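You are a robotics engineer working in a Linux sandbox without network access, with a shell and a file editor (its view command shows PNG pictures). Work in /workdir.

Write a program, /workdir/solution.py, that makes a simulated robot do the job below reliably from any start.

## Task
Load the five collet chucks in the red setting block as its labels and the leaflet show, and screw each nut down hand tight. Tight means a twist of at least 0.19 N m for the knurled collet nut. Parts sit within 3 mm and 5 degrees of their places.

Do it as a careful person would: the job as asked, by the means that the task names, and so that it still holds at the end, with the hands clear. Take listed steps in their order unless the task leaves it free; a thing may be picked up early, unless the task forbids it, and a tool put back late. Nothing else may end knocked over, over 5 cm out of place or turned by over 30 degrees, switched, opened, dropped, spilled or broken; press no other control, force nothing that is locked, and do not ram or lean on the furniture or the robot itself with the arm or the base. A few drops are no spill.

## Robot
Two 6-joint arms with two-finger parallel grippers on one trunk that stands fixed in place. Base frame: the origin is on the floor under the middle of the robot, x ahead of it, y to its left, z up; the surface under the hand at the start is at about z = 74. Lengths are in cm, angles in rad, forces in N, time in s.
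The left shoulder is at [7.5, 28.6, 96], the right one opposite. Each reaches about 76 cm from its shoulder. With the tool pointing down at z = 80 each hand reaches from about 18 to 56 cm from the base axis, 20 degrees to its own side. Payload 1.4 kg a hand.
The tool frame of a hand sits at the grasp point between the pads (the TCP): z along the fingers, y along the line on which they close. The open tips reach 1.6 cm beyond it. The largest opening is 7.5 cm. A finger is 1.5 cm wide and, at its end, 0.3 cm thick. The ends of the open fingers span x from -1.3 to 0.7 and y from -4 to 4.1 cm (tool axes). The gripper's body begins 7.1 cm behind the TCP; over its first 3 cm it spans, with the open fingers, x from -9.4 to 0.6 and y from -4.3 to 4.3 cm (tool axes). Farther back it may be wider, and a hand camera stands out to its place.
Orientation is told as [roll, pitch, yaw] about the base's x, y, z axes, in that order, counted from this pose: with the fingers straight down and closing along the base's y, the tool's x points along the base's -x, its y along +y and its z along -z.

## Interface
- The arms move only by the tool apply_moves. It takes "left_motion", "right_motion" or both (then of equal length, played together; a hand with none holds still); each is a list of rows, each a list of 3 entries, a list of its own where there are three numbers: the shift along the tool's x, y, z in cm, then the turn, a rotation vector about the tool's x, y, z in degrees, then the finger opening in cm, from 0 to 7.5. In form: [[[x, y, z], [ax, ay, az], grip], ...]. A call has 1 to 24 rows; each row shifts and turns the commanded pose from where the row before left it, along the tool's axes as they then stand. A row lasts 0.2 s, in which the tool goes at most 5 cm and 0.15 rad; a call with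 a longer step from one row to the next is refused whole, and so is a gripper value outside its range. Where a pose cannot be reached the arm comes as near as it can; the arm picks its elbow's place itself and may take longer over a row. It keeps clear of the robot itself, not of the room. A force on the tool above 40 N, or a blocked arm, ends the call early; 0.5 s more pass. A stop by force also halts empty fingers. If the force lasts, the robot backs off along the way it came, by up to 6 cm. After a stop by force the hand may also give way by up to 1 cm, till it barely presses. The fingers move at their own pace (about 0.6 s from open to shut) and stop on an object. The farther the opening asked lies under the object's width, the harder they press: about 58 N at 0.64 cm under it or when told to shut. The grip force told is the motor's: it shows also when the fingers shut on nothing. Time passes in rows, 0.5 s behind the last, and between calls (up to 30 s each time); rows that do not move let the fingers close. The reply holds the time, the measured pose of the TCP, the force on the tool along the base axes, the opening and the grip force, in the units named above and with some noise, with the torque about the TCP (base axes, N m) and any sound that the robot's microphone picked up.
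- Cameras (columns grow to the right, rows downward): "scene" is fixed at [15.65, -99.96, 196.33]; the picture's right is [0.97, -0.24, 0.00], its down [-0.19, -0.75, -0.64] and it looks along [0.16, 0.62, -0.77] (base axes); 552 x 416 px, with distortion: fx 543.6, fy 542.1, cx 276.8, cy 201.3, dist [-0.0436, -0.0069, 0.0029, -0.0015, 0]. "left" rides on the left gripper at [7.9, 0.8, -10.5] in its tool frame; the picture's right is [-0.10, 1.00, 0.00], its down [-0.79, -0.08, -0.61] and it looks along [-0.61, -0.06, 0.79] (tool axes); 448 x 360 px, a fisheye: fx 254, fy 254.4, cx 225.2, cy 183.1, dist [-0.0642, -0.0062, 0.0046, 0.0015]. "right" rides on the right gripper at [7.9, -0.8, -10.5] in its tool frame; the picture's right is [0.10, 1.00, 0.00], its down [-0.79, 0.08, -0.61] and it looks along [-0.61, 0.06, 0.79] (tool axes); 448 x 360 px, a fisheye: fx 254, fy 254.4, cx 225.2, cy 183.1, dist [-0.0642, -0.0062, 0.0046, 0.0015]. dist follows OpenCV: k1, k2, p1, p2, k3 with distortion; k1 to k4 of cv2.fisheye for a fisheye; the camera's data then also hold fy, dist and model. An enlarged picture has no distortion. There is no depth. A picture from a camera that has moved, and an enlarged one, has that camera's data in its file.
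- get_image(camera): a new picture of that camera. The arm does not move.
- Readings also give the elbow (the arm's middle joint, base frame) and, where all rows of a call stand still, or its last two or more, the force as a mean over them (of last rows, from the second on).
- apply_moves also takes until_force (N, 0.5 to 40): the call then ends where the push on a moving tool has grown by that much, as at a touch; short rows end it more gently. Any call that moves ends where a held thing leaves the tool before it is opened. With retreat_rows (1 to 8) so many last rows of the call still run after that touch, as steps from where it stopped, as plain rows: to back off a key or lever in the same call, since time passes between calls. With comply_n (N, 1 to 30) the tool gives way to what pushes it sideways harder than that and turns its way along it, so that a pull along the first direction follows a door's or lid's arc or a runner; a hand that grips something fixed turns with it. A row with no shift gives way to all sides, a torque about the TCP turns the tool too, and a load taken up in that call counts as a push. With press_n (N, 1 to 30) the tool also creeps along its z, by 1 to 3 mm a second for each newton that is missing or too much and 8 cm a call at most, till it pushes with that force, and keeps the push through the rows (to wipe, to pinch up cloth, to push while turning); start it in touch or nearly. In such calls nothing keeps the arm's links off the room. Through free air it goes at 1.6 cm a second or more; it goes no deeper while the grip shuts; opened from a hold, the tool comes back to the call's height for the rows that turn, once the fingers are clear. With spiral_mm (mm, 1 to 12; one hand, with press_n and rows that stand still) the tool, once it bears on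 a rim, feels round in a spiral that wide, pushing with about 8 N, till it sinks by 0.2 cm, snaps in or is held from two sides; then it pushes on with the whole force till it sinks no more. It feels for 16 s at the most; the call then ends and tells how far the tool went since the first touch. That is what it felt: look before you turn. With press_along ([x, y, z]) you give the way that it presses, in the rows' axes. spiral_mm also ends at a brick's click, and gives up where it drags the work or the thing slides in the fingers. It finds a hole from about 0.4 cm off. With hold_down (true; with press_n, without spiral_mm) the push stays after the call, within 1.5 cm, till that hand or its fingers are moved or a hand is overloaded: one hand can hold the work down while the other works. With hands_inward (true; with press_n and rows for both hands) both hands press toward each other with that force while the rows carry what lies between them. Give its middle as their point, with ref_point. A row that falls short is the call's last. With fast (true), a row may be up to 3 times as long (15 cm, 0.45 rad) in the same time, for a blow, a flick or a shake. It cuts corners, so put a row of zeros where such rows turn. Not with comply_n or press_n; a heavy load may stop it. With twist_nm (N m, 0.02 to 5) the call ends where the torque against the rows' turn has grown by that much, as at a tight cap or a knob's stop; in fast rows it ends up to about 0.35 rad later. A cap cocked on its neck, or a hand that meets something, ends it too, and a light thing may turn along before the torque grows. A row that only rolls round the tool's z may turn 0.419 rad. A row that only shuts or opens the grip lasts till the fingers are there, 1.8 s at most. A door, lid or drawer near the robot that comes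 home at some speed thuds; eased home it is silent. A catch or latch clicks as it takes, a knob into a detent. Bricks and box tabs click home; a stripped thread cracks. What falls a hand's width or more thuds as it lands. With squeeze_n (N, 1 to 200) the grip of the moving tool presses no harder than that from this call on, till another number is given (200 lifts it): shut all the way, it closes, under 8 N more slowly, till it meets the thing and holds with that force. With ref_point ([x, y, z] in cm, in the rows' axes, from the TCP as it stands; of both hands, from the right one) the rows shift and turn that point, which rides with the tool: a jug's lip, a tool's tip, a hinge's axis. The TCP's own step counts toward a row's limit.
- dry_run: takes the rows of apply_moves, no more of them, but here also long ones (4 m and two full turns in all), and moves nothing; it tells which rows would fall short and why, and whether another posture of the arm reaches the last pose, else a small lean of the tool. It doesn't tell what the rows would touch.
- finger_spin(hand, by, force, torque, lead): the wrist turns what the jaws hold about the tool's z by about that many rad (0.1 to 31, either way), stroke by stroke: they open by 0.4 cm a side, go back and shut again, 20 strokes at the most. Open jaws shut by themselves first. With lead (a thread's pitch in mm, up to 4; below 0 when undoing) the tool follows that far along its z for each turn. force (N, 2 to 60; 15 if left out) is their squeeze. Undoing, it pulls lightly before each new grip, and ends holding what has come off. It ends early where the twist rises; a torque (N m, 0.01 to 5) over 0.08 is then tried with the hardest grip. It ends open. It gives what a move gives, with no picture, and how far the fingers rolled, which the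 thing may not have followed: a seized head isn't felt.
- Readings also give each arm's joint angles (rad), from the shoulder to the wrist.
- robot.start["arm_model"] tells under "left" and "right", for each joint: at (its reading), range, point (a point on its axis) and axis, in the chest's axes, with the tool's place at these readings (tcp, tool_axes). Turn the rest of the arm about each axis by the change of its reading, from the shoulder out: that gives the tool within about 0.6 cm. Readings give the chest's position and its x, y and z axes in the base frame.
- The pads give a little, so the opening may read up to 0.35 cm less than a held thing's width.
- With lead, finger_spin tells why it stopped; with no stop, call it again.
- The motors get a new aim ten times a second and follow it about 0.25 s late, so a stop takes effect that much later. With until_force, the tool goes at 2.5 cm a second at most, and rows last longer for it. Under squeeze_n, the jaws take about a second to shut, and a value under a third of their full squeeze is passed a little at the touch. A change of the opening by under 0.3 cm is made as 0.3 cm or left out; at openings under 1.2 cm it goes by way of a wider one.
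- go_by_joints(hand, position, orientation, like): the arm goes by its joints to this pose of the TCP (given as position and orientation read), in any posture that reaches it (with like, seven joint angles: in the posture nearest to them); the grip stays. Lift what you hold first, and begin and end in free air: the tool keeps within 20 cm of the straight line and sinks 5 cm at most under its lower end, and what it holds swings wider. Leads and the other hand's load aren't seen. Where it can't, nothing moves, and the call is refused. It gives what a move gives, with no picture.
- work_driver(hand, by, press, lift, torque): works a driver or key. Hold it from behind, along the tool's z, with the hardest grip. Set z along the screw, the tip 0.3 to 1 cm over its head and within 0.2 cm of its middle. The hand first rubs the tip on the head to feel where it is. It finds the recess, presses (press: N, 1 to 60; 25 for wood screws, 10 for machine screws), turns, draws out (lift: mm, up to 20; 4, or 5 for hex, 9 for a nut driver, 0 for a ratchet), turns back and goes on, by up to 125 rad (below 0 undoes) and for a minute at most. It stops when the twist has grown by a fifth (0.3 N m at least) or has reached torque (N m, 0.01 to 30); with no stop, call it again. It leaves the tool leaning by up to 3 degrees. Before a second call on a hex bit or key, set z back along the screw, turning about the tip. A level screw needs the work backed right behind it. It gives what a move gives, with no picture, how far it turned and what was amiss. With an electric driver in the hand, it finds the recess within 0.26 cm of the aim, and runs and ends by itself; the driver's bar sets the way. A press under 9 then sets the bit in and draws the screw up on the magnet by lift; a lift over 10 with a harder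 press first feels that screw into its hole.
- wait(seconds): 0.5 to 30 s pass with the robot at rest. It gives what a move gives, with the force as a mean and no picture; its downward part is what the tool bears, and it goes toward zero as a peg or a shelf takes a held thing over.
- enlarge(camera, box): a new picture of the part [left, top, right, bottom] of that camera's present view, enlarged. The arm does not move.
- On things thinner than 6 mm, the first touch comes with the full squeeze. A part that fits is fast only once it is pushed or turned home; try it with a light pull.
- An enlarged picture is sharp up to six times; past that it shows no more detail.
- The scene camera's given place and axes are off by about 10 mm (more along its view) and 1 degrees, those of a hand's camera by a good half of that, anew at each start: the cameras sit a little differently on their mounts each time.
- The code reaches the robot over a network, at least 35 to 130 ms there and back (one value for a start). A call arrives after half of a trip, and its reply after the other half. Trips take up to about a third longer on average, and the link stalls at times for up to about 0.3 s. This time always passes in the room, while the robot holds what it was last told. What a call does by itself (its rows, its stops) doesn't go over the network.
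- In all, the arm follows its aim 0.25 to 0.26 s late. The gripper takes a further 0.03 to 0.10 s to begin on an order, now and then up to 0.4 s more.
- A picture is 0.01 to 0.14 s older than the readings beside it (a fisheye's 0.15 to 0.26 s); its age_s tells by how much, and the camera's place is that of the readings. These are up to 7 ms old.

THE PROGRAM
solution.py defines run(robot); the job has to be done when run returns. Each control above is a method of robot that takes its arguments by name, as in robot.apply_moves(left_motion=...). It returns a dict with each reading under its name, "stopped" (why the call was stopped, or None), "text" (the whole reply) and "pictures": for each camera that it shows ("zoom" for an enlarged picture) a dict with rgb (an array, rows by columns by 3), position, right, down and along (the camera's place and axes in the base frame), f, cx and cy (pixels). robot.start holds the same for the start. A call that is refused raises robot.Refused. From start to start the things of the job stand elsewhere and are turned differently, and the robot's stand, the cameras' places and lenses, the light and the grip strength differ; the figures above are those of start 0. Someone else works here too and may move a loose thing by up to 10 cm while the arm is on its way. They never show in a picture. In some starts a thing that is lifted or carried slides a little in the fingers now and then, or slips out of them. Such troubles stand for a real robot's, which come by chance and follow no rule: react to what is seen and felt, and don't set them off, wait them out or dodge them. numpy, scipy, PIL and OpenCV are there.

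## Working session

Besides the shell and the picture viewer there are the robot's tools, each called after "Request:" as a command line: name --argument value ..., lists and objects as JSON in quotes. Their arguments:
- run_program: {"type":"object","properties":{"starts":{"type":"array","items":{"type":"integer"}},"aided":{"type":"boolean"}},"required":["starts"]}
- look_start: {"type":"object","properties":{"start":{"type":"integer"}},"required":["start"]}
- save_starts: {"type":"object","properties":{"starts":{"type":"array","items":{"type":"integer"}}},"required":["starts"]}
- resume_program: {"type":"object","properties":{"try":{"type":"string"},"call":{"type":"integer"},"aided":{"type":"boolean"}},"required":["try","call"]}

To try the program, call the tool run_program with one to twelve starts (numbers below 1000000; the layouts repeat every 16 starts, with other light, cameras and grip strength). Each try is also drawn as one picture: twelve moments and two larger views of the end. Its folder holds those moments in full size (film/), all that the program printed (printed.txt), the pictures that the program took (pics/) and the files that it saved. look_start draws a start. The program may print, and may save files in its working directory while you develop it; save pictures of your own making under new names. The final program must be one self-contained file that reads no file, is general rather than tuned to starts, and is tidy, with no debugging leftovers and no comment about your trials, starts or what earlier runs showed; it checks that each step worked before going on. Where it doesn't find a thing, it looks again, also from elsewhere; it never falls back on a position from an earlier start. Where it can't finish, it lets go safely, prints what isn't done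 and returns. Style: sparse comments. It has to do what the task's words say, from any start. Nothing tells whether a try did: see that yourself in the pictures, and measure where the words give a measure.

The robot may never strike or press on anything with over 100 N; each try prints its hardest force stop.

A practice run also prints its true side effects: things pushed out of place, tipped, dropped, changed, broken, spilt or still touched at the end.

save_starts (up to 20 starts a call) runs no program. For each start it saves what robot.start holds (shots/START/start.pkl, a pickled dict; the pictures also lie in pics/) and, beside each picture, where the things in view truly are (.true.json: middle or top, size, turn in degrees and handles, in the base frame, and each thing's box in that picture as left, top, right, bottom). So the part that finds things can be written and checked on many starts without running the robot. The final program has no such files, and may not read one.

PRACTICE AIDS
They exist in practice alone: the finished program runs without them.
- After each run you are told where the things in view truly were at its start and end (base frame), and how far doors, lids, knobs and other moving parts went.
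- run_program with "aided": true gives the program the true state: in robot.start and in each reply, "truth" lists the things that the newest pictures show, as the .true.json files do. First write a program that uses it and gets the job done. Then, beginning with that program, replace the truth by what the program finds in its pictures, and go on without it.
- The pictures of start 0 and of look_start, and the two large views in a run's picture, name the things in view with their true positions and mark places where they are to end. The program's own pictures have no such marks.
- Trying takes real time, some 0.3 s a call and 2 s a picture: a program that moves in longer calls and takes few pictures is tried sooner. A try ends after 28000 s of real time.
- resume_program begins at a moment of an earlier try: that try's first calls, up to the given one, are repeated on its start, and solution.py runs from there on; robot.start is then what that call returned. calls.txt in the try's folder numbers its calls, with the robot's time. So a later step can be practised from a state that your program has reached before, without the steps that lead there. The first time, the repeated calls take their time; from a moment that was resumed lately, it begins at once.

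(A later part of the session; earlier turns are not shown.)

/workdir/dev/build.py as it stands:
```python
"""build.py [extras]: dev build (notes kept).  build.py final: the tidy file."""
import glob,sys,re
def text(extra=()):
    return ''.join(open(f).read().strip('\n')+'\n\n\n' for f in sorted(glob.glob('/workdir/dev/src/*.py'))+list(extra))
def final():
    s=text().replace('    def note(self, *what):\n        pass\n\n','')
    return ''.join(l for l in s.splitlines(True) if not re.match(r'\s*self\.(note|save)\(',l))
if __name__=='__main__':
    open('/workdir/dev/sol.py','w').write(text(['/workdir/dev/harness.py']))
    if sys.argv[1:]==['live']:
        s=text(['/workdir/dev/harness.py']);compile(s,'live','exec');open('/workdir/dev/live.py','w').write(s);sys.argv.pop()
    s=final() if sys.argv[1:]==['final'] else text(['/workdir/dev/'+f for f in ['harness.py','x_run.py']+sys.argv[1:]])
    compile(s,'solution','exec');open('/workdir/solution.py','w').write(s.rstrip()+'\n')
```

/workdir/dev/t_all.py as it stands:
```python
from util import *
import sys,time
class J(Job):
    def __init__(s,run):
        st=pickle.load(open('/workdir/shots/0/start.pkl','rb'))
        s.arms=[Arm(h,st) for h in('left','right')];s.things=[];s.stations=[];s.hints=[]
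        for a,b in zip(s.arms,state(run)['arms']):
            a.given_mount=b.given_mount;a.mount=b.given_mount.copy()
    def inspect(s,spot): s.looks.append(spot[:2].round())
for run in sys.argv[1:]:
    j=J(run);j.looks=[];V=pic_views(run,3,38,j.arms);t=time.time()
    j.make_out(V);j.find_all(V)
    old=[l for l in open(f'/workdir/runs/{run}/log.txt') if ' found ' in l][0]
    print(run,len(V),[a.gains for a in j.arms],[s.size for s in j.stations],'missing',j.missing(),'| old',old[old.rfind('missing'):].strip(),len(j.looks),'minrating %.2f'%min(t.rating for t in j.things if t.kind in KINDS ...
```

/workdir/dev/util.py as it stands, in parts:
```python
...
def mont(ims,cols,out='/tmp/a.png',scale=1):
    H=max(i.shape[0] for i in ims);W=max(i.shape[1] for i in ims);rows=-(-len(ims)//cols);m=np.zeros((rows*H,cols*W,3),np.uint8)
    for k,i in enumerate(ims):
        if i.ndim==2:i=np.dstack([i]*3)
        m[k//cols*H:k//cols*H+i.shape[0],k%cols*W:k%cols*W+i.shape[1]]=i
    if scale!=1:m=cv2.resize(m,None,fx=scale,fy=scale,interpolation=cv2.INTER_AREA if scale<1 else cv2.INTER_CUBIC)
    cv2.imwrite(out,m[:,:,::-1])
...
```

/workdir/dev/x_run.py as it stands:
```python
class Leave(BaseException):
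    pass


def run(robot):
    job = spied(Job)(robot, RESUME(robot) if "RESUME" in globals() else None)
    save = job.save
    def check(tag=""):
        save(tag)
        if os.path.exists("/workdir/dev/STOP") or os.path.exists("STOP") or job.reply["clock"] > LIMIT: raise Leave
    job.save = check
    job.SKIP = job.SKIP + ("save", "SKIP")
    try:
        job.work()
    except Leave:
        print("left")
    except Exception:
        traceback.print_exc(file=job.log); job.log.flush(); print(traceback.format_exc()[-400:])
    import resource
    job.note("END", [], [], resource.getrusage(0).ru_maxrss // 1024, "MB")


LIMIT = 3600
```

```bash
cd /workdir/dev; cat util.py; cat src/30_calib.py; head -c 3000 /workdir/runs/023_start79/log.txt; ls /workdir/runs/023_start79 | head -30
```

```text
import pickle,json,glob,os
os.environ['OMP_NUM_THREADS']='1';os.environ['OPENBLAS_NUM_THREADS']='1'
from sol import *
import warnings;warnings.filterwarnings('ignore')
np.set_printoptions(precision=2,suppress=True,linewidth=200)
def load(run):
    s=int(run.split('start')[1]);st=pickle.load(open(f'/workdir/shots/{s%16}/start.pkl','rb'))
    arms={h:Arm(h,st) for h in('left','right')};V=[]
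    for e in pickle.load(open(run+'/log.pkl','rb')):
        a=arms[e['h']];a.play=e['play'];a.width=e['width'];v=View(e['pic'],a);v.fingers=finger_things(v.tool,v.width);v.tag=e['tag'];v.all=e['joints'];V.append(v)
    return list(arms.values()),V
def truth(s):
    th={}
    for f in glob.glob(f'/workdir/shots/{s%16}/pics/*.true.json'):
        for t in json.load(open(f))['things']: th[(t['name'],tuple(t['centre']))]=t
    return list(th.values())
def moves(run):
    out=[]
    with open(f"/workdir/runs/{run}/moves.pkl","rb") as f:
        while True:
            try: out.append(pickle.load(f))
            except EOFError: return out
def mont(ims,cols,out='/tmp/a.png',scale=1):
    H=max(i.shape[0] for i in ims);W=max(i.shape[1] for i in ims);rows=-(-len(ims)//cols);m=np.zeros((rows*H,cols*W,3),np.uint8)
    for k,i in enumerate(ims):
        if i.ndim==2:i=np.dstack([i]*3)
        m[k//cols*H:k//cols*H+i.shape[0],k%cols*W:k%cols*W+i.shape[1]]=i
    if scale!=1:m=cv2.resize(m,None,fx=scale,fy=scale,interpolation=cv2.INTER_AREA if scale<1 else cv2.INTER_CUBIC)
    cv2.imwrite(out,m[:,:,::-1])
class FV(View):
    def __init__(s,e,arm=None):
        s.rgb=e['rgb'];s.f=e['f'];s.centre=e['centre'];s.pose=e['pose'].copy();s.size=np.array(s.rgb.shape[1::-1]);s.tag=e.get('tag');s.e=e;s.arm=arm
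        s.fingers=[];s.joints=e.get('joints');s.play=e.get('play');s.width=e.get('width',7.5)
def geo(s):
    log,cal=pickle.load(open(f'/workdir/runs/006_start{s}/geo.pkl','rb'));st=pickle.load(open(f'/workdir/shots/{s%16}/start.pkl','rb'))
    arms={h:Arm(h,st) for h in('left','right')}
    f=f'/tmp/geo{s}.pkl'
    if os.path.exists(f): return pickle.load(open(f,'rb'))
    V=[FV(e,arms[e['h']]) for e in log];level0(s,V[:24],list(arms.values()))
    for v in V[24:]: v.pose=v.arm.camera(v.joints,v.play)
    pickle.dump(V,open(f,'wb'));return V
def level0(s,S,arms):
    import copy
    for v in S: v.pose=v.arm.camera(v.joints,v.play)
    calibrate(S,arms);(pt,sh,rays),tips=calibrate.dbg;pt=list(pt);sh=list(sh);rays=list(rays);H=[]
    for t in truth(s):
        if 'collet' in t['name'].split()[-1] and t['tilt']==0 or 'nut' in t['name']:
            c0=np.r_[t['centre'][:2],t['foot_top_z'][0]];th=Thing('x',NUT if 'nut' in t['name'] else COLLETS[8],frame(pos=c0))
            vs=sorted([v for v in S if v.inside(v.project(c0),20) and v.project(c0)[1]<300],key=lambda v:norm(v.eye-c0))[:8]
            fit(th,vs,leeway(.8),1.5);i=max(pt)+1;H.append((i,c0[2]+th.shape.hull[2]))
            for v in vs:
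                w=copy.copy(v)
                if fit(th,[w],leeway(0),.25,slack=.2)>.5: pt.append(i);sh.append(S.index(v));rays.append(w.own_rays(w.project(th.middle)))
    adjust(S,arms,(np.array(pt),np.array(sh),np.array(rays)),tips,np.repeat([.004,.002,.0012],4),H)
def mosaic(S,o,ex,ey,xr,yr,res,k=5):
    xs=np.arange(xr[0],xr[1],1/res);ys=np.arange(yr[1],yr[0],-1/res);P=o+xs[None,:,None]*ex+ys[:,None,None]*ey;ims=[];W=[];n=np.cross(ex,ey)
    for v in S:
        uv=v.project(P).astype(np.float32);d=v.eye-P
        W.append(v.inside(uv)*(uv[...,1]<(300 if v.f<260 else 500))*np.maximum(d@n,0)*v.f/norm(d)**2*(-d@v.pose[:3,2]>3));ims.append(cv2.remap(v.rgb,uv,None,cv2.INTER_CUBIC))
    W=np.array(W);ims=np.array(ims);o=np.argsort(-W,0)[:k];sel=np.take_along_axis(ims,o[...,None],0).astype(np.float32);sel[np.take_along_axis(W,o,0)<=0]=np.nan
    return np.nan_to_num(np.nanmedian(sel,0)).astype(np.uint8)
def rectify(v,o,ex,ey,xr,yr,res=80,grid=0.5,gain=1,k=5):
    xs=np.arange(xr[0],xr[1],1/res);ys=np.arange(yr[1],yr[0],-1/res)
    P=o+xs[None,:,None]*ex+ys[:,None,None]*ey
    im=mosaic(v,o,ex,ey,xr,yr,res,k) if isinstance(v,list) else cv2.remap(v.rgb,v.project(P).astype(np.float32),None,cv2.INTER_CUBIC)
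    if gain!=1: im=(255*(im/255.)**(1/gain)).astype(np.uint8)
    ov=im.copy()
    for x in np.arange(np.ceil(xr[0]/grid)*grid,xr[1],grid):
        c=int(round((x-xr[0])*res));cv2.line(ov,(c,0),(c,len(ys)),(0,255,0) if abs(x-round(x))<1e-6 else (0,160,255),1)
    for y in np.arange(np.ceil(yr[0]/grid)*grid,yr[1],grid):
        c=int(round((yr[1]-y)*res));cv2.line(ov,(0,c),(len(xs),c),(0,255,0) if abs(y-round(y))<1e-6 else (0,160,255),1)
    im=cv2.addWeighted(im,.72,ov,.28,0)
    st=max(1,int(np.ceil(30/res)))
    for x in range(int(np.ceil(xr[0])),int(xr[1])+1,st): cv2.putText(im,str(x),(int((x-xr[0])*res)+2,12),0,.45,(255,0,255),1)
    for y in range(int(np.ceil(yr[0])),int(yr[1])+1,st): cv2.putText(im,str(y),(2,int((yr[1]-y)*res)-2),0,.45,(255,0,255),1)
    return im

def draw(v,things,blockers=(),sc=2,gain=1.5,crop=None):
    im=cv2.resize((255*(v.rgb/255.)**(1/gain)).astype(np.uint8),None,fx=sc,fy=sc,interpolation=cv2.INTER_CUBIC)
    for t in things:
        p=Probes(t,v,t.middle,list(blockers),300)
        for u in p.uv: cv2.circle(im,tuple(np.int32((u*sc+(sc-1)/2)*16)),14,(0,255,0) if t.kind!='collet' else (255,0,255),-1,cv2.LINE_AA,4)
    if crop:
        u=np.int32(v.project(things[0].middle)*sc);im=cv2.getRectSubPix(im,(crop,crop),tuple(map(float,u)))
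    return im
def onz(v,uv,z):
    r=v.rays(uv);return v.eye+r*((z-v.eye[2])/r[...,2])[...,None]
def along(ax,pos,x=Z):
    y=unit(np.cross(ax,x));return frame(np.stack([np.cross(y,ax),y,ax],1),pos)
def state(run,k=0):
    f=sorted(glob.glob(f'/workdir/runs/{run}/state*.pkl'))
    f=f[k] if k<30 else [x for x in f if int(x[-8:-4])<=k][-1]
    return unflat(pickle.load(open(f,'rb'))[1],{})
def pic_views(run,lo,hi,arms):
    V=[];M=None
    for f in sorted(glob.glob(f'/workdir/runs/{run}/pics/*_zoom.json')):
        n=int(os.path.basename(f).split('_')[0])
        if lo<=n<=hi:
            p=json.load(open(f));p['rgb']=cv2.imread(f[:-4]+'png')[...,::-1]
            M=M or moves(run);last=[m for m in M if m[0]<n][-1][3]
            a=min(arms,key=lambda a:norm((a.pose_in(last)@a.given_mount)[:3,3]-p['position']));a.play=np.zeros(6);a.width=7.5;v=View(p,a);v.fingers=finger_things(v.tool,7.5);V.append(v)
    return V
# ---------------------------------------------------------------- calibration

FACINGS = (np.array([[0.0, -1, 0], [-1, 0, 0], [0, 0, -1]]).T,
           np.array([[0.0, -1, 0], [-0.42, 0, -0.907], [0.907, 0, -0.42]]).T)
FINGERTIP = np.array([0.62, 0.14, 1.55])
ARM_SPREAD = np.r_[np.radians([0.5, 0.6, 0.6, 2.3, 1.6, 2.5]), [0.55] * 3, np.radians([0.6] * 3),
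                   np.radians([0.02, 0.02, 0.08, 0.35]), [1.0, 0.3, 0.3], np.radians([0.35, 0.5, 0.01])]
VIEW_SPREAD = np.r_[[0.025] * 3, [0.001] * 3]


def brightest(views):
    """A picture in which only what rides with the camera stays dark."""
    return np.sort([v.rgb.max(-1) for v in views], axis=0)[-2:].mean(0).astype(np.float32)


def fingertips(views):
    """Pixels of the two open fingers' ends."""
    bright, view, tips = brightest(views), views[0], []
    for side in (-1, 1):
        likely = view.project(carry(view.tool, [(FINGERTIP + 3.75 * Y) * [1, side, 1]])[0])
        grid = likely + np.stack(np.meshgrid(np.arange(-45, 45, 0.25), np.arange(-30, 50, 0.25)), -1)
        patch = sample(bright, grid)
        labels = ndimage.label(patch < (np.percentile(patch[-20:], 5) + np.median(patch[:40])) / 2)[0]
        finger = labels == np.bincount(labels[-1])[1:].argmax() + 1
        top = np.nonzero(finger)[0].min()
        tips.append([grid[:top + 6][finger[:top + 6]][:, 0].mean(), grid[top, 0, 1]] if top else likely)
    return np.array(tips)


def features(view, mask):
    """Upright SIFT features of the picture as seen square on to the bench, and to the leaflet."""
    sift = cv2.SIFT_create(nfeatures=700, contrastThreshold=0.012, enable_precise_upscale=True)
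    grey = cv2.cvtColor(view.rgb, cv2.COLOR_RGB2GRAY)
    own = np.array([[view.f, 0, view.centre[0]], [0, view.f, view.centre[1]], [0, 0, 1]])
    out = []
    for facing, f in zip(FACINGS, (190, 215)):
        lens = np.array([[f, 0, 300], [0, f, 300], [0, 0, 1.0]])
        back = own @ view.pose[:3, :3].T @ facing @ np.linalg.inv(lens)
        u, v = np.meshgrid(np.arange(600.0), np.arange(600.0))
        ahead = back[2, 0] * u + back[2, 1] * v + back[2, 2] > 0.2
        flags = cv2.INTER_LINEAR | cv2.WARP_INVERSE_MAP
        seen = ((cv2.warpPerspective(mask, back, (600, 600), flags=flags) > 250) & ahead).astype(np.uint8)
        left, top, wide, high = cv2.boundingRect(seen)
        rays, codes = np.zeros((0, 3)), np.zeros((0, 128), np.float32)
        if min(wide, high) > 30:
            part = np.s_[top:top + high, left:left + wide]
            flat = cv2.warpPerspective(grey, back, (600, 600), flags=flags, borderMode=cv2.BORDER_REPLICATE)[part]
            flat = cv2.GaussianBlur(flat, (0, 0), 0.5)
            points = {k.pt: cv2.KeyPoint(*k.pt, k.size, 0, k.response, k.octave)
                      for k in sift.detect(flat, seen[part]) if k.size < 9}
            if points:
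                points, codes = sift.compute(flat, list(points.values()))
                rays = unit(np.array([(k.pt[0] + left, k.pt[1] + top, 1) for k in points]) @ (np.linalg.inv(own) @ back).T)
                codes = np.sqrt(codes / (codes.sum(1, keepdims=True) + 1e-9))
        out.append((rays, codes))
    return out


def pair_up(a, b, view_a, view_b, slack):
    """Indices of features that look alike and whose rays nearly meet ahead of both cameras."""
    if min(len(a[0]), len(b[0])) < 5:
        return []
    ra, rb = a[0] @ view_a.pose[:3, :3].T, b[0] @ view_b.pose[:3, :3].T
    base = unit(view_b.eye - view_a.eye)
    likeness = a[1] @ b[1].T
    likeness[abs(unit(np.cross(ra, base)) @ rb.T) > slack] = 0
    likeness[(ra @ base)[:, None] < (rb @ base)[None] - slack] = 0
    rows, best = np.arange(len(ra)), likeness.argmax(1)
    first, mutual = likeness[rows, best], likeness.argmax(0)[best] == rows
    likeness[rows, best] = 0
    good = mutual & (first > 0.89) & (1 - first < 0.6 * (1 - np.maximum(likeness.max(1), 0.8)))
    return list(zip(rows[good], best[good]))


def find_tracks(views, found, slack):
    """Rows of (track, view) and the rays that go with them."""
    parent = {}

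    def root(node):
        while parent.setdefault(node, node) != node:
            node = parent[node]
        return node

    for (i, j), k in itertools.product(itertools.combinations(range(len(views)), 2), range(len(FACINGS))):
        pairs = pair_up(found[i][k], found[j][k], views[i], views[j], slack)
        for a, b in pairs if len(pairs) > 3 else ():
            parent[root((i, k, a))] = root((j, k, b))
    groups = {}
    for node in list(parent):
        groups.setdefault(root(node), []).append(node)
    groups = [g for g in groups.values() if len({n[0] for n in g}) == len(g)]
    index = np.array([(t, n[0]) for t, g in enumerate(groups) for n in g]).reshape(-1, 2)
    return index[:, 0], index[:, 1], np.array([found[i][k][0][a] for g in groups for i, k, a in g])


def across(rays):
    first = unit(np.cross(rays, Y))
    return np.stack([first, np.cross(rays, first)], -2)


def camera_rates(view):
    """How the camera moves, in its own axes, with each unknown of its arm."""
    arm = view.arm
    points, axes, _ = arm.chain(arm.true_joints(view.joints, view.play))
    rot = view.pose[:3, :3]
    joints = np.vstack([(np.cross(axes, view.eye - points) @ rot).T, (axes @ rot).T])
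    root = np.kron(np.eye(2), rot.T)
    root[:3, 3:] = -rot.T @ skew(view.eye - arm.root[:3, 3])
    return np.hstack([joints, np.eye(6), (joints * arm.torques(view.joints))[:, 1:5], root])


def adjust(views, arms, tracks, tips, scales, heights=()):
    """Bundle adjustment over the arms' joint offsets, sag and camera mounts; gives the points that fit."""
    point, shot, rays = tracks
    n, m, size = len(views), point.max() + 1, len(ARM_SPREAD)
    planes, loose = across(rays), np.zeros((n, 6))
    spread = np.r_[np.tile(ARM_SPREAD, 2), np.tile(VIEW_SPREAD, n)]
    for view in views:
        view.pose = view.arm.camera(view.joints, view.play)
    poses = np.array([v.pose for v in views])[shot]
    world = (poses[:, :3, :3] @ rays[..., None])[..., 0]
    flat = np.eye(3) - world[:, :, None] * world[:, None, :]
    lhs, rhs = np.zeros((m, 3, 3)) + 1e-4 * np.eye(3), np.zeros((m, 3, 1)) + 1e-4 * np.array([[55], [0], [76]])
    np.add.at(lhs, point, flat)
    np.add.at(rhs, point, flat @ poses[:, :3, 3:])
    cloud = np.linalg.solve(lhs, rhs)[..., 0]
    for scale in scales:
        poses = np.array([v.pose for v in views])[shot]
        back = np.swapaxes(poses[:, :3, :3], 1, 2)
        seen = (back @ (cloud[point] - poses[:, :3, 3])[..., None])[..., 0]
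        far, way = norm(seen), unit(seen)
        error = (planes @ way[..., None])[..., 0]
        good = (norm(error) < 5 * scale) & (far > 10) & (far < 130) & ((way * rays).sum(1) > 0.5)
        weight = good / np.sqrt(1 + (norm(error) / scale) ** 2) / scale
        rate = planes @ (np.eye(3) - way[:, :, None] * way[:, None, :]) * (weight / far)[:, None, None]
        by_point = rate @ back
        values = np.concatenate([-rate, rate @ skew(seen), by_point], 2)
        columns = np.hstack([6 * shot[:, None] + np.arange(6), 6 * n + 3 * point[:, None] + np.arange(3)])
        jac = sparse.csr_matrix((values.ravel(), np.repeat(columns, 2, 0).ravel(), np.arange(0, values.size + 1, 9)),
                                shape=(2 * len(point), 6 * n + 3 * m))
        hess, grad = (jac.T @ jac).tocsr(), jac.T @ (error * weight[:, None]).ravel()
        blocks = np.zeros((m, 3, 3)) + 1e-2 * np.eye(3)
        np.add.at(blocks, point, np.swapaxes(by_point, 1, 2) @ by_point)
        for i, z in heights:
            firm = 1 / (0.04 ** 2 + (cloud[i, 2] - z) ** 2 / 4)
            blocks[i, 2, 2] += firm
            grad[6 * n + 3 * i + 2] += firm * (cloud[i, 2] - z)
        soft = sparse.bsr_matrix((np.linalg.inv(blocks), np.arange(m), np.arange(m + 1))).tocsr()
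        mixed = hess[:6 * n, 6 * n:]
        chain = np.hstack([np.zeros((6 * n, 2 * size)), np.eye(6 * n)])
        for i, view in enumerate(views):
            chain[6 * i:6 * i + 6, size * arms.index(view.arm):][:, :size] = camera_rates(view)
        lhs = chain.T @ (hess[:6 * n, :6 * n] - mixed @ soft @ mixed.T).toarray() @ chain + np.diag(spread ** -2)
        state = []
        for arm in arms:
            state += [arm.offsets, gap(arm.given_mount, arm.mount), (arm.sag - SAG)[1:5], gap(arm.given_root @ LEAN, arm.root)]
        rhs = chain.T @ (grad[:6 * n] - mixed @ (soft @ grad[6 * n:])) + np.concatenate(state + [loose.ravel()]) / spread ** 2
        for k, arm in enumerate(arms):
            part = slice(size * k + 6, size * k + 12)
            for side, ray in zip((-1, 1), tips[arm]):
                tip = carry(inverse(arm.mount), [(FINGERTIP + 3.75 * Y) * [1, side, 1]])[0]
                rows = across(ray) @ np.hstack([-np.eye(3), skew(tip)]) / 0.03
                lhs[part, part] += rows.T @ rows
                rhs[part] += rows.T @ (across(ray) @ tip / 0.03)
        step = -np.linalg.solve(lhs, rhs)
        cloud -= (soft @ (grad[6 * n:] + mixed.T @ (chain @ step))).reshape(-1, 3)
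        loose += step[2 * size:].reshape(-1, 6)
        for arm, part in zip(arms, step[:2 * size].reshape(2, -1)):
            arm.offsets, arm.mount = arm.offsets + part[:6], arm.mount @ nudge(part[6:12])
            arm.sag[1:5] += part[12:16]
            arm.root = arm.root @ nudge(part[16:])
        for view, extra in zip(views, loose):
            view.pose = view.arm.camera(view.joints, view.play) @ nudge(extra)
    fits = np.bincount(point, good & (norm(error) < 2 * scales[-1]), m) >= 3
    return cloud[fits]


def calibrate(views, arms):
    """Learns the errors of both arms from overlapping pictures; gives the tracks, the fingertips and a cloud of points."""
    masks, tips = {}, {}
    for arm in arms:
        own = [v for v in views if v.arm is arm]
        bright = brightest(own)
        level = (2 * np.percentile(bright[-100:], 12) + np.median(bright[:200])) / 3
        masks[arm] = cv2.erode(np.uint8(bright > level) * 255, np.ones((11, 11), np.uint8), borderValue=0)
        tips[arm] = own[0].own_rays(fingertips(own))
    found = [features(v, masks[v.arm]) for v in views]
    adjust(views, arms, find_tracks(views, found, 0.16), tips, np.repeat([0.05, 0.025, 0.012, 0.006, 0.003], 3))
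    tracks = find_tracks(views, found, 0.012)
    return tracks, tips, adjust(views, arms, tracks, tips, np.repeat([0.004, 0.002, 0.0012], 3))


[37 t39 r229 c33] found (chuck@[35.1 45.3 75.9] chuck@[41.5 14.7 76.1] chuck@[58.6 27.  75.8] chuck@[38.7 -0.6 76.1] chuck@[50.4 11.4 76.1] nut@[48.6 -3.6 75.1] nut@[ 38.  -15.4  75.1] nut@[ 37.7 -23.3  75.1] nut@[ 38.9 -37.7  75.1] nut@[ 68.6 -23.6  75.1] collet9@[ 51.5 -12.1  75.9] collet6@[ 36.8 -30.5  75.8] collet8@[ 31.9 -16.6  75.8] cutter9@[ 55.  -29.2  74.5] cutter10@[ 54.7 -39.9  74.5]) doubtful (cutter8@[49.9 38.  78. ] collet10@[ 45.7 -43.4  75.9] collet12@[ 56.9 -43.2  75.7] collet12@[ 46.2 -39.6  75.7] collet12@[ 46.  -39.7  75.7] collet12@[ 46.  -18.5  75.6] collet12@[ 46.2 -18.5  75.7] cutter8@[80.1 65.8 74.3] cutter8@[80.2 65.8 74.3] cutter8@[78.5 65.8 74.3] cutter8@[78.6 65.8 74.3]) missing ((cutter 6) (cutter 8) (collet 10) (collet 12) (cutter 12))
[38 t70 r248 c33] watch 25.75 71.10
[41 t77 r254 c34] watch 22.16 47.74
[43 t80 r258 c34] watch 23.66 28.46
[44 t80 r266 c35] n001_inspect [49.86 37.97 78.  ] () () (collet10@[41.5 41.  75. ] cutter8@[43.  41.1 82.4] cutter8@[45.2 41.1 82.4] cutter8@[43.  41.1 82.4] cutter8@[45.2 41.1 82.4]) (0.23 0.36 0.35 0.35 0.34)
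[45 t86 r270 c35] watch 24.72 70.33
[47 t89 r274 c35] watch 25.76 53.50
[49 t92 r277 c35] watch 26.89 43.16
[50 t92 r292 c38] n002_inspect [ 45.71 -43.43  75.85] (cutter8@[ 44.8 -37.3  75.1]) (0.48) (collet10@[ 45.6 -43.7  75.8]) (0.44)
[51 t97 r296 c38] watch 22.36 67.22
[53 t101 r300 c38] watch 25.41 59.69
[55 t105 r304 c39] watch 22.78 53.18
[56 t105 r311 c41] n003_inspect [25.4 32.4 75.5] () () (collet12@[18.7 21.6 75.8] collet12@[18.7 20.7 75.8] collet12@[18.7 19.3 75.8] collet12@[18.7 21.  75.8]) (0.25 0.24 0.23 0.21)
[57 t110 r315 c41] watch 22.67 63.62
[59 t113 r319 c41] watch 23.64 59.75
[61 t117 r323 c41] watch 21.37 55.59
[62 t117 r327 c43] n004_inspect [20.3 61.5 75.5] () () () ()
[63 t121 r330 c43] watch 25.52 64.01
[65 t125 r335 c43] watch 26.21 40.23
[68 t133 r346 c43] watch 23.31 52.62
[69 t133 r349 c45] n005_inspect [24.2 44.1 75.5] () () (collet12@[19.8 42.7 75. ] collet12@[19.7 39.5 74.9] collet12@[19.8 39.2 75. ] collet12@[19.7 42.7 74.9] collet12@[19.  52.2 75.8] collet12@[19.5 39.1 75.8] collet12@[19.2 52.  75. ]) (0.26 0.26 0.26 0.23 0.23 0.23 0.22)
[70 t136 r352 c45] watch 22.87 58.80
[73 t143 r359 c45] watch 23.07 56.56
[75 t146 r364 c45] watch 33.15 30.52
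[76 t146 r367 c46] n006_inspect [25.1 10.2 75.5] () () (collet12@[27.2 28.1 75. ] collet12@[27.2 28.3 75. ] collet12@[27.2 28.1 75.8] collet12@[19.6  4.2 75.9]) (0.25 0.23 0.22 0.21)
[77 t153 r371 c46] watch 26.18 69.04
[79 t155 r374 c46] watch 23.39 51.32
[81 t159 r379 c47] watch 27.85 41.54
[82 t159 r381 c47] n007_inspect [ 24.5 -61.5  75.5] () () () ()
[83 t163 r384 c47] watch 25.95 57.84
[85 t168 r390 c47] watch 24.76 37.39
[87 t171 r394 c47] watch 31.59 45.34
[88 t171 r397 c49] n008_inspect [62.3 -8.4 75.5] (collet12@[ 47.4 -17.9  75.8]) (0.54) (collet10@[ 46.7 -38.9  76.7]) (0.40)
[88 t171 r398 c50] SAVED 
[88 t171 r399 c50] MOVE chuck@[35.1 45.3 75.9] left 1.64 to 9 [57.14  0.05 74.75] 8calls.txt
film
film.png
log.txt
moves.pkl
n001_inspect.jpg
n001_inspect.pkl
n002_inspect.jpg
n002_inspect.pkl
n003_inspect.jpg
n003_inspect.pkl
n004_inspect.jpg
n004_inspect.pkl
n005_inspect.jpg
n005_inspect.pkl
n006_inspect.jpg
n006_inspect.pkl
n007_inspect.jpg
n007_inspect.pkl
n008_inspect.jpg
n008_inspect.pkl
n009_pregrasp.jpg
n009_pregrasp.pkl
n010_pregrasp.jpg
n010_pregrasp.pkl
n011_hold.jpg
n011_hold.pkl
n012_guide.jpg
n012_guide.pkl
n013_hold.jpg
```

```bash
cd /workdir/dev; python3 build.py; timeout 300 python3 t_all.py 023_start79; cat /workdir/shots/15/*.true.json 2>/dev/null | head -c 600; ls /workdir/shots
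```

```text
023_start79 21 [array([1.05, 1.  , 0.98]), array([1.09, 1.  , 0.87])] [6, 8, 9, 10, 12] missing [('cutter', 6), ('collet', 9), ('collet', 10), ('collet', 12), ('cutter', 12)] | old missing ((cutter 6) (cutter 8) (collet 10) (collet 12) (cutter 12)) 8 minrating 0.39
0
1
10
11
12
13
14
15
16
17
18
19
2
20
21
22
23
24
25
26
27
28
29
3
30
31
4
5
6
7
8
9
```

```bash
cd /workdir/dev; ls /workdir/runs/023_start79/pics | head -70 | tr '\n' ' '; cat > q.py <<'E'
from util import *
fs=sorted(glob.glob('/workdir/runs/023_start79/pics/*_zoom.png'))[:24]
mont([cv2.imread(f)[...,::-1] for f in fs],6,scale=0.62)
print(cv2.imread(fs[0]).shape)
E
python3 q.py
```

```text
000_left.json 000_left.png 000_right.json 000_right.png 000_scene.json 000_scene.png 004_zoom.json 004_zoom.png 005_zoom.json 005_zoom.png 007_zoom.json 007_zoom.png 008_zoom.json 008_zoom.png 011_zoom.json 011_zoom.png 012_zoom.json 012_zoom.png 014_zoom.json 014_zoom.png 015_zoom.json 015_zoom.png 018_zoom.json 018_zoom.png 019_zoom.json 019_zoom.png 021_zoom.json 021_zoom.png 022_zoom.json 022_zoom.png 024_zoom.json 024_zoom.png 025_zoom.json 025_zoom.png 028_zoom.json 028_zoom.png 029_zoom.json 029_zoom.png 031_zoom.json 031_zoom.png 032_zoom.json 032_zoom.png 035_zoom.json 035_zoom.png 036_zoom.json 036_zoom.png 038_zoom.json 038_zoom.png 039_zoom.json 039_zoom.png 042_zoom.json 042_zoom.png 043_zoom.json 043_zoom.png 046_zoom.json 046_zoom.png 050_zoom.json 050_zoom.png 052_zoom.json 052_zoom.png 055_zoom.json 055_zoom.png 057_zoom.json 057_zoom.png 060_zoom.json 060_zoom.png 063_zoom.json 063_zoom.png 065_zoom.json 065_zoom.png (448, 448, 3)
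```

View /tmp/a.png

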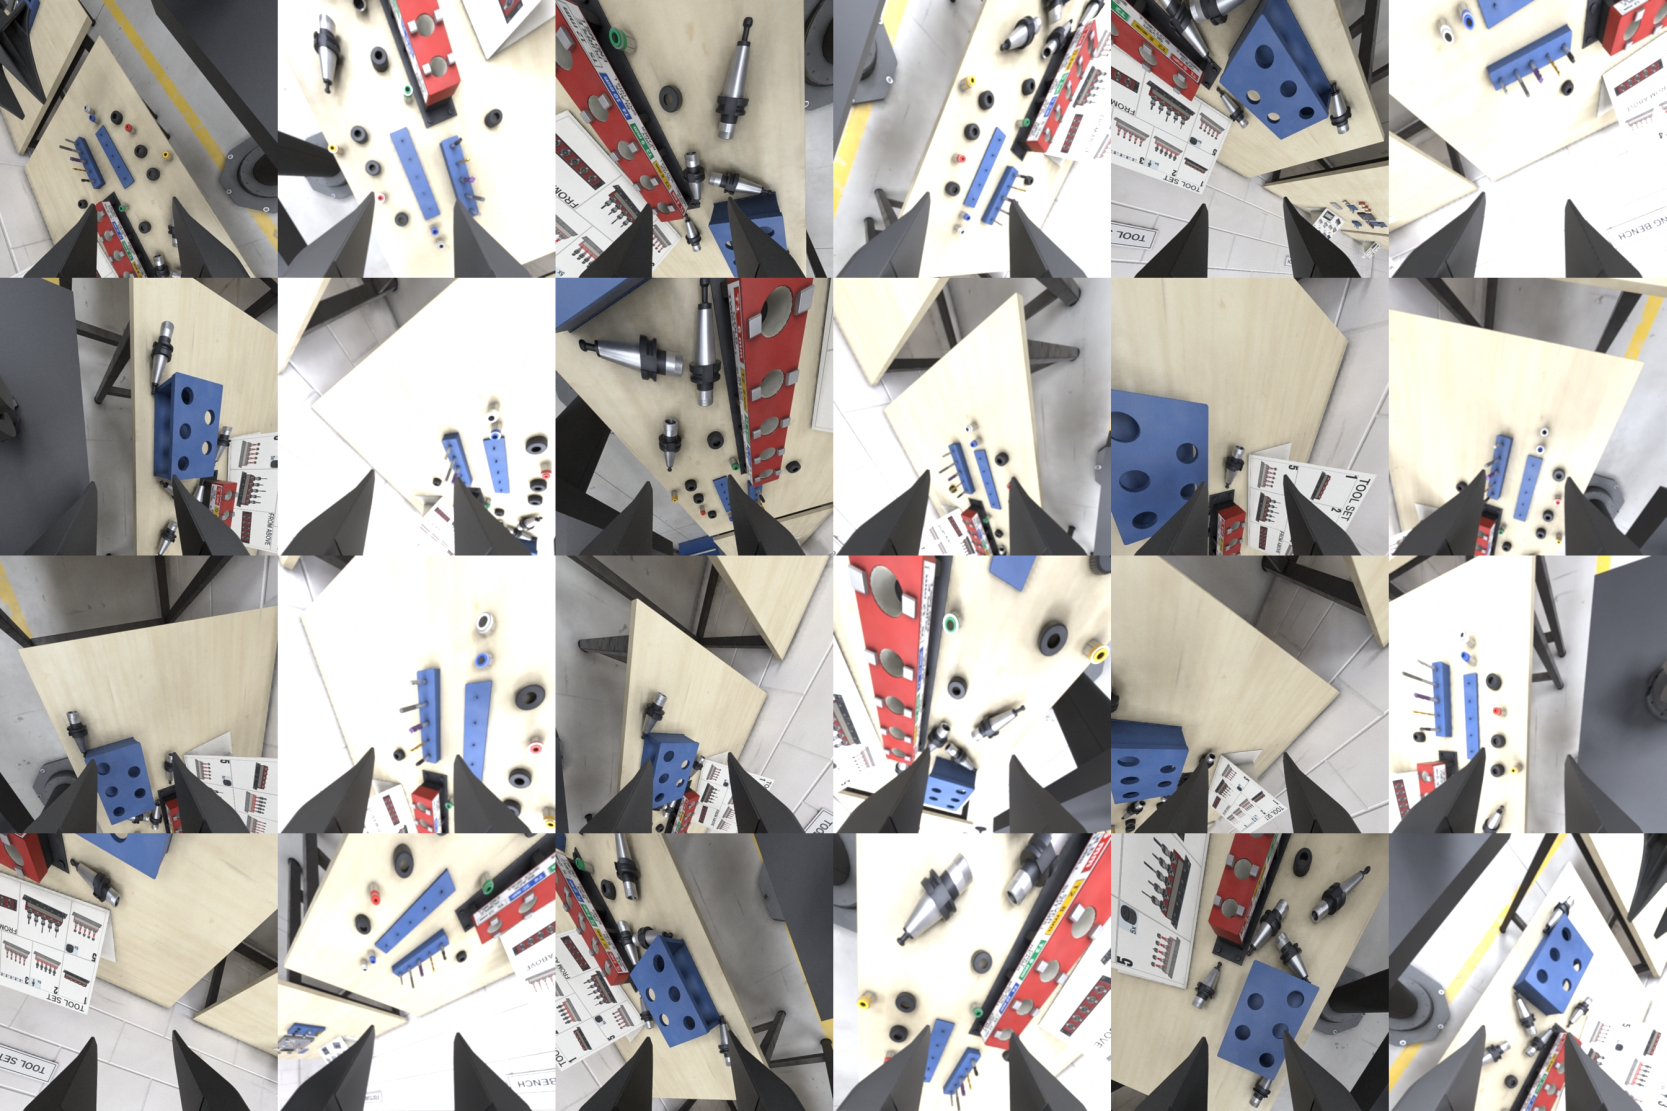

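```bash
cd /workdir/dev; cat > q.py <<'E'
from util import *
for run in sorted(glob.glob('/workdir/runs/0[12]*')):
    fs=sorted(glob.glob(run+'/pics/*_zoom.png'))[:24]
    if len(fs)<24 or int(os.path.basename(run)[:3])<16: continue
    out=[]
    for k in (0,1):
        ims=[cv2.imread(f)[:280,:,::-1] for f in fs[k::2]]
        out.append([np.mean([(i.min(-1)>250).mean() for i in ims]),np.mean([(i[...,1]>250).mean() for i in ims]),np.median([np.percentile(i[...,1],70) for i in ims])])
    print(os.path.basename(run),np.array(out).ravel())
E
timeout 500 python3 q.py
```

```text
017_start28 [  0.    0.  185.5   0.    0.  180.5]
017_start29 [  0.    0.  182.    0.    0.  137.5]
017_start30 [  0.    0.  197.    0.    0.  186.5]
017_start31 [  0.01   0.01 192.5    0.     0.   187.5 ]
019_start16 [  0.     0.01 209.5    0.     0.01 198.5 ]
019_start17 [  0.03   0.11 215.     0.     0.01 208.5 ]
019_start23 [  0.01   0.01 193.5    0.     0.   192.  ]
019_start30 [  0.    0.  197.    0.    0.  186.5]
020_start34 [  0.    0.  179.5   0.    0.  174. ]
020_start35 [  0.02   0.03 205.5    0.     0.   182.5 ]
020_start36 [  0.01   0.03 209.5    0.     0.01 204.  ]
020_start37 [  0.    0.  198.5   0.    0.  183.5]
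020_start38 [  0.     0.01 194.     0.02   0.05 211.5 ]
020_start39 [  0.   0. 198.   0.   0. 191.]
020_start40 [  0.03   0.13 223.5    0.     0.   195.  ]
020_start41 [  0.    0.  171.5   0.    0.  180.5]
020_start42 [  0.   0. 170.   0.   0. 166.]
020_start43 [  0.    0.  183.5   0.    0.  196. ]
020_start44 [  0.     0.   193.     0.     0.01 197.5 ]
020_start45 [  0.    0.  199.5   0.    0.  192. ]
021_start37 [  0.    0.  198.5   0.    0.  183.5]
021_start40 [  0.02   0.12 221.5    0.     0.   195.  ]
021_start43 [  0.    0.  183.5   0.    0.  196. ]
021_start46 [  0.   0. 175.   0.   0. 180.]
021_start47 [  0.   0. 195.   0.   0. 177.]
021_start48 [  0.   0. 191.   0.   0. 176.]
021_start49 [  0.    0.  185.5   0.    0.  168. ]
021_start51 [  0.   0. 162.   0.   0. 192.]
021_start53 [  0.     0.   207.     0.     0.01 195.  ]
021_start56 [  0.    0.  150.    0.    0.  164.5]
021_start57 [  0.    0.  184.5   0.    0.  184. ]
021_start59 [  0.    0.  193.5   0.    0.  188. ]
022_start62 [  0.    0.  183.5   0.    0.  196.5]
022_start63 [  0.     0.02 207.     0.     0.   168.  ]
022_start64 [  0.   0. 171.   0.   0. 173.]
022_start65 [  0.    0.  189.5   0.    0.  189.5]
022_start66 [  0.     0.01 185.     0.     0.   183.5 ]
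022_start67 [  0.03   0.05 218.     0.     0.   179.  ]
022_start68 [  0.     0.01 199.     0.     0.   176.  ]
022_start69 [  0.    0.  181.5   0.    0.  174. ]
022_start71 [  0.01   0.01 208.5    0.     0.   190.  ]
022_start72 [  0.    0.  190.    0.    0.  190.5]
022_start73 [  0.     0.   200.     0.01   0.01 197.5 ]
022_start75 [  0.   0. 167.   0.   0. 172.]
023_start68 [  0.     0.01 199.     0.     0.   176.  ]
023_start72 [  0.    0.  190.    0.    0.  190.5]
023_start76 [  0.   0. 186.   0.   0. 191.]
023_start77 [  0.01   0.06 215.     0.     0.   195.5 ]
023_start78 [  0.    0.  189.5   0.    0.  189.5]
023_start79 [  0.     0.   193.     0.35   0.52 255.  ]
023_start80 [  0.01   0.03 225.     0.01   0.05 210.5 ]
023_start81 [  0.    0.  168.5   0.    0.  174.5]
023_start82 [  0.01   0.01 210.     0.     0.   194.5 ]
023_start83 [  0.     0.01 202.5    0.01   0.01 194.  ]
023_start87 [  0.   0. 200.   0.   0. 189.]
023_start90 [  0.    0.  203.5   0.    0.  191. ]
```

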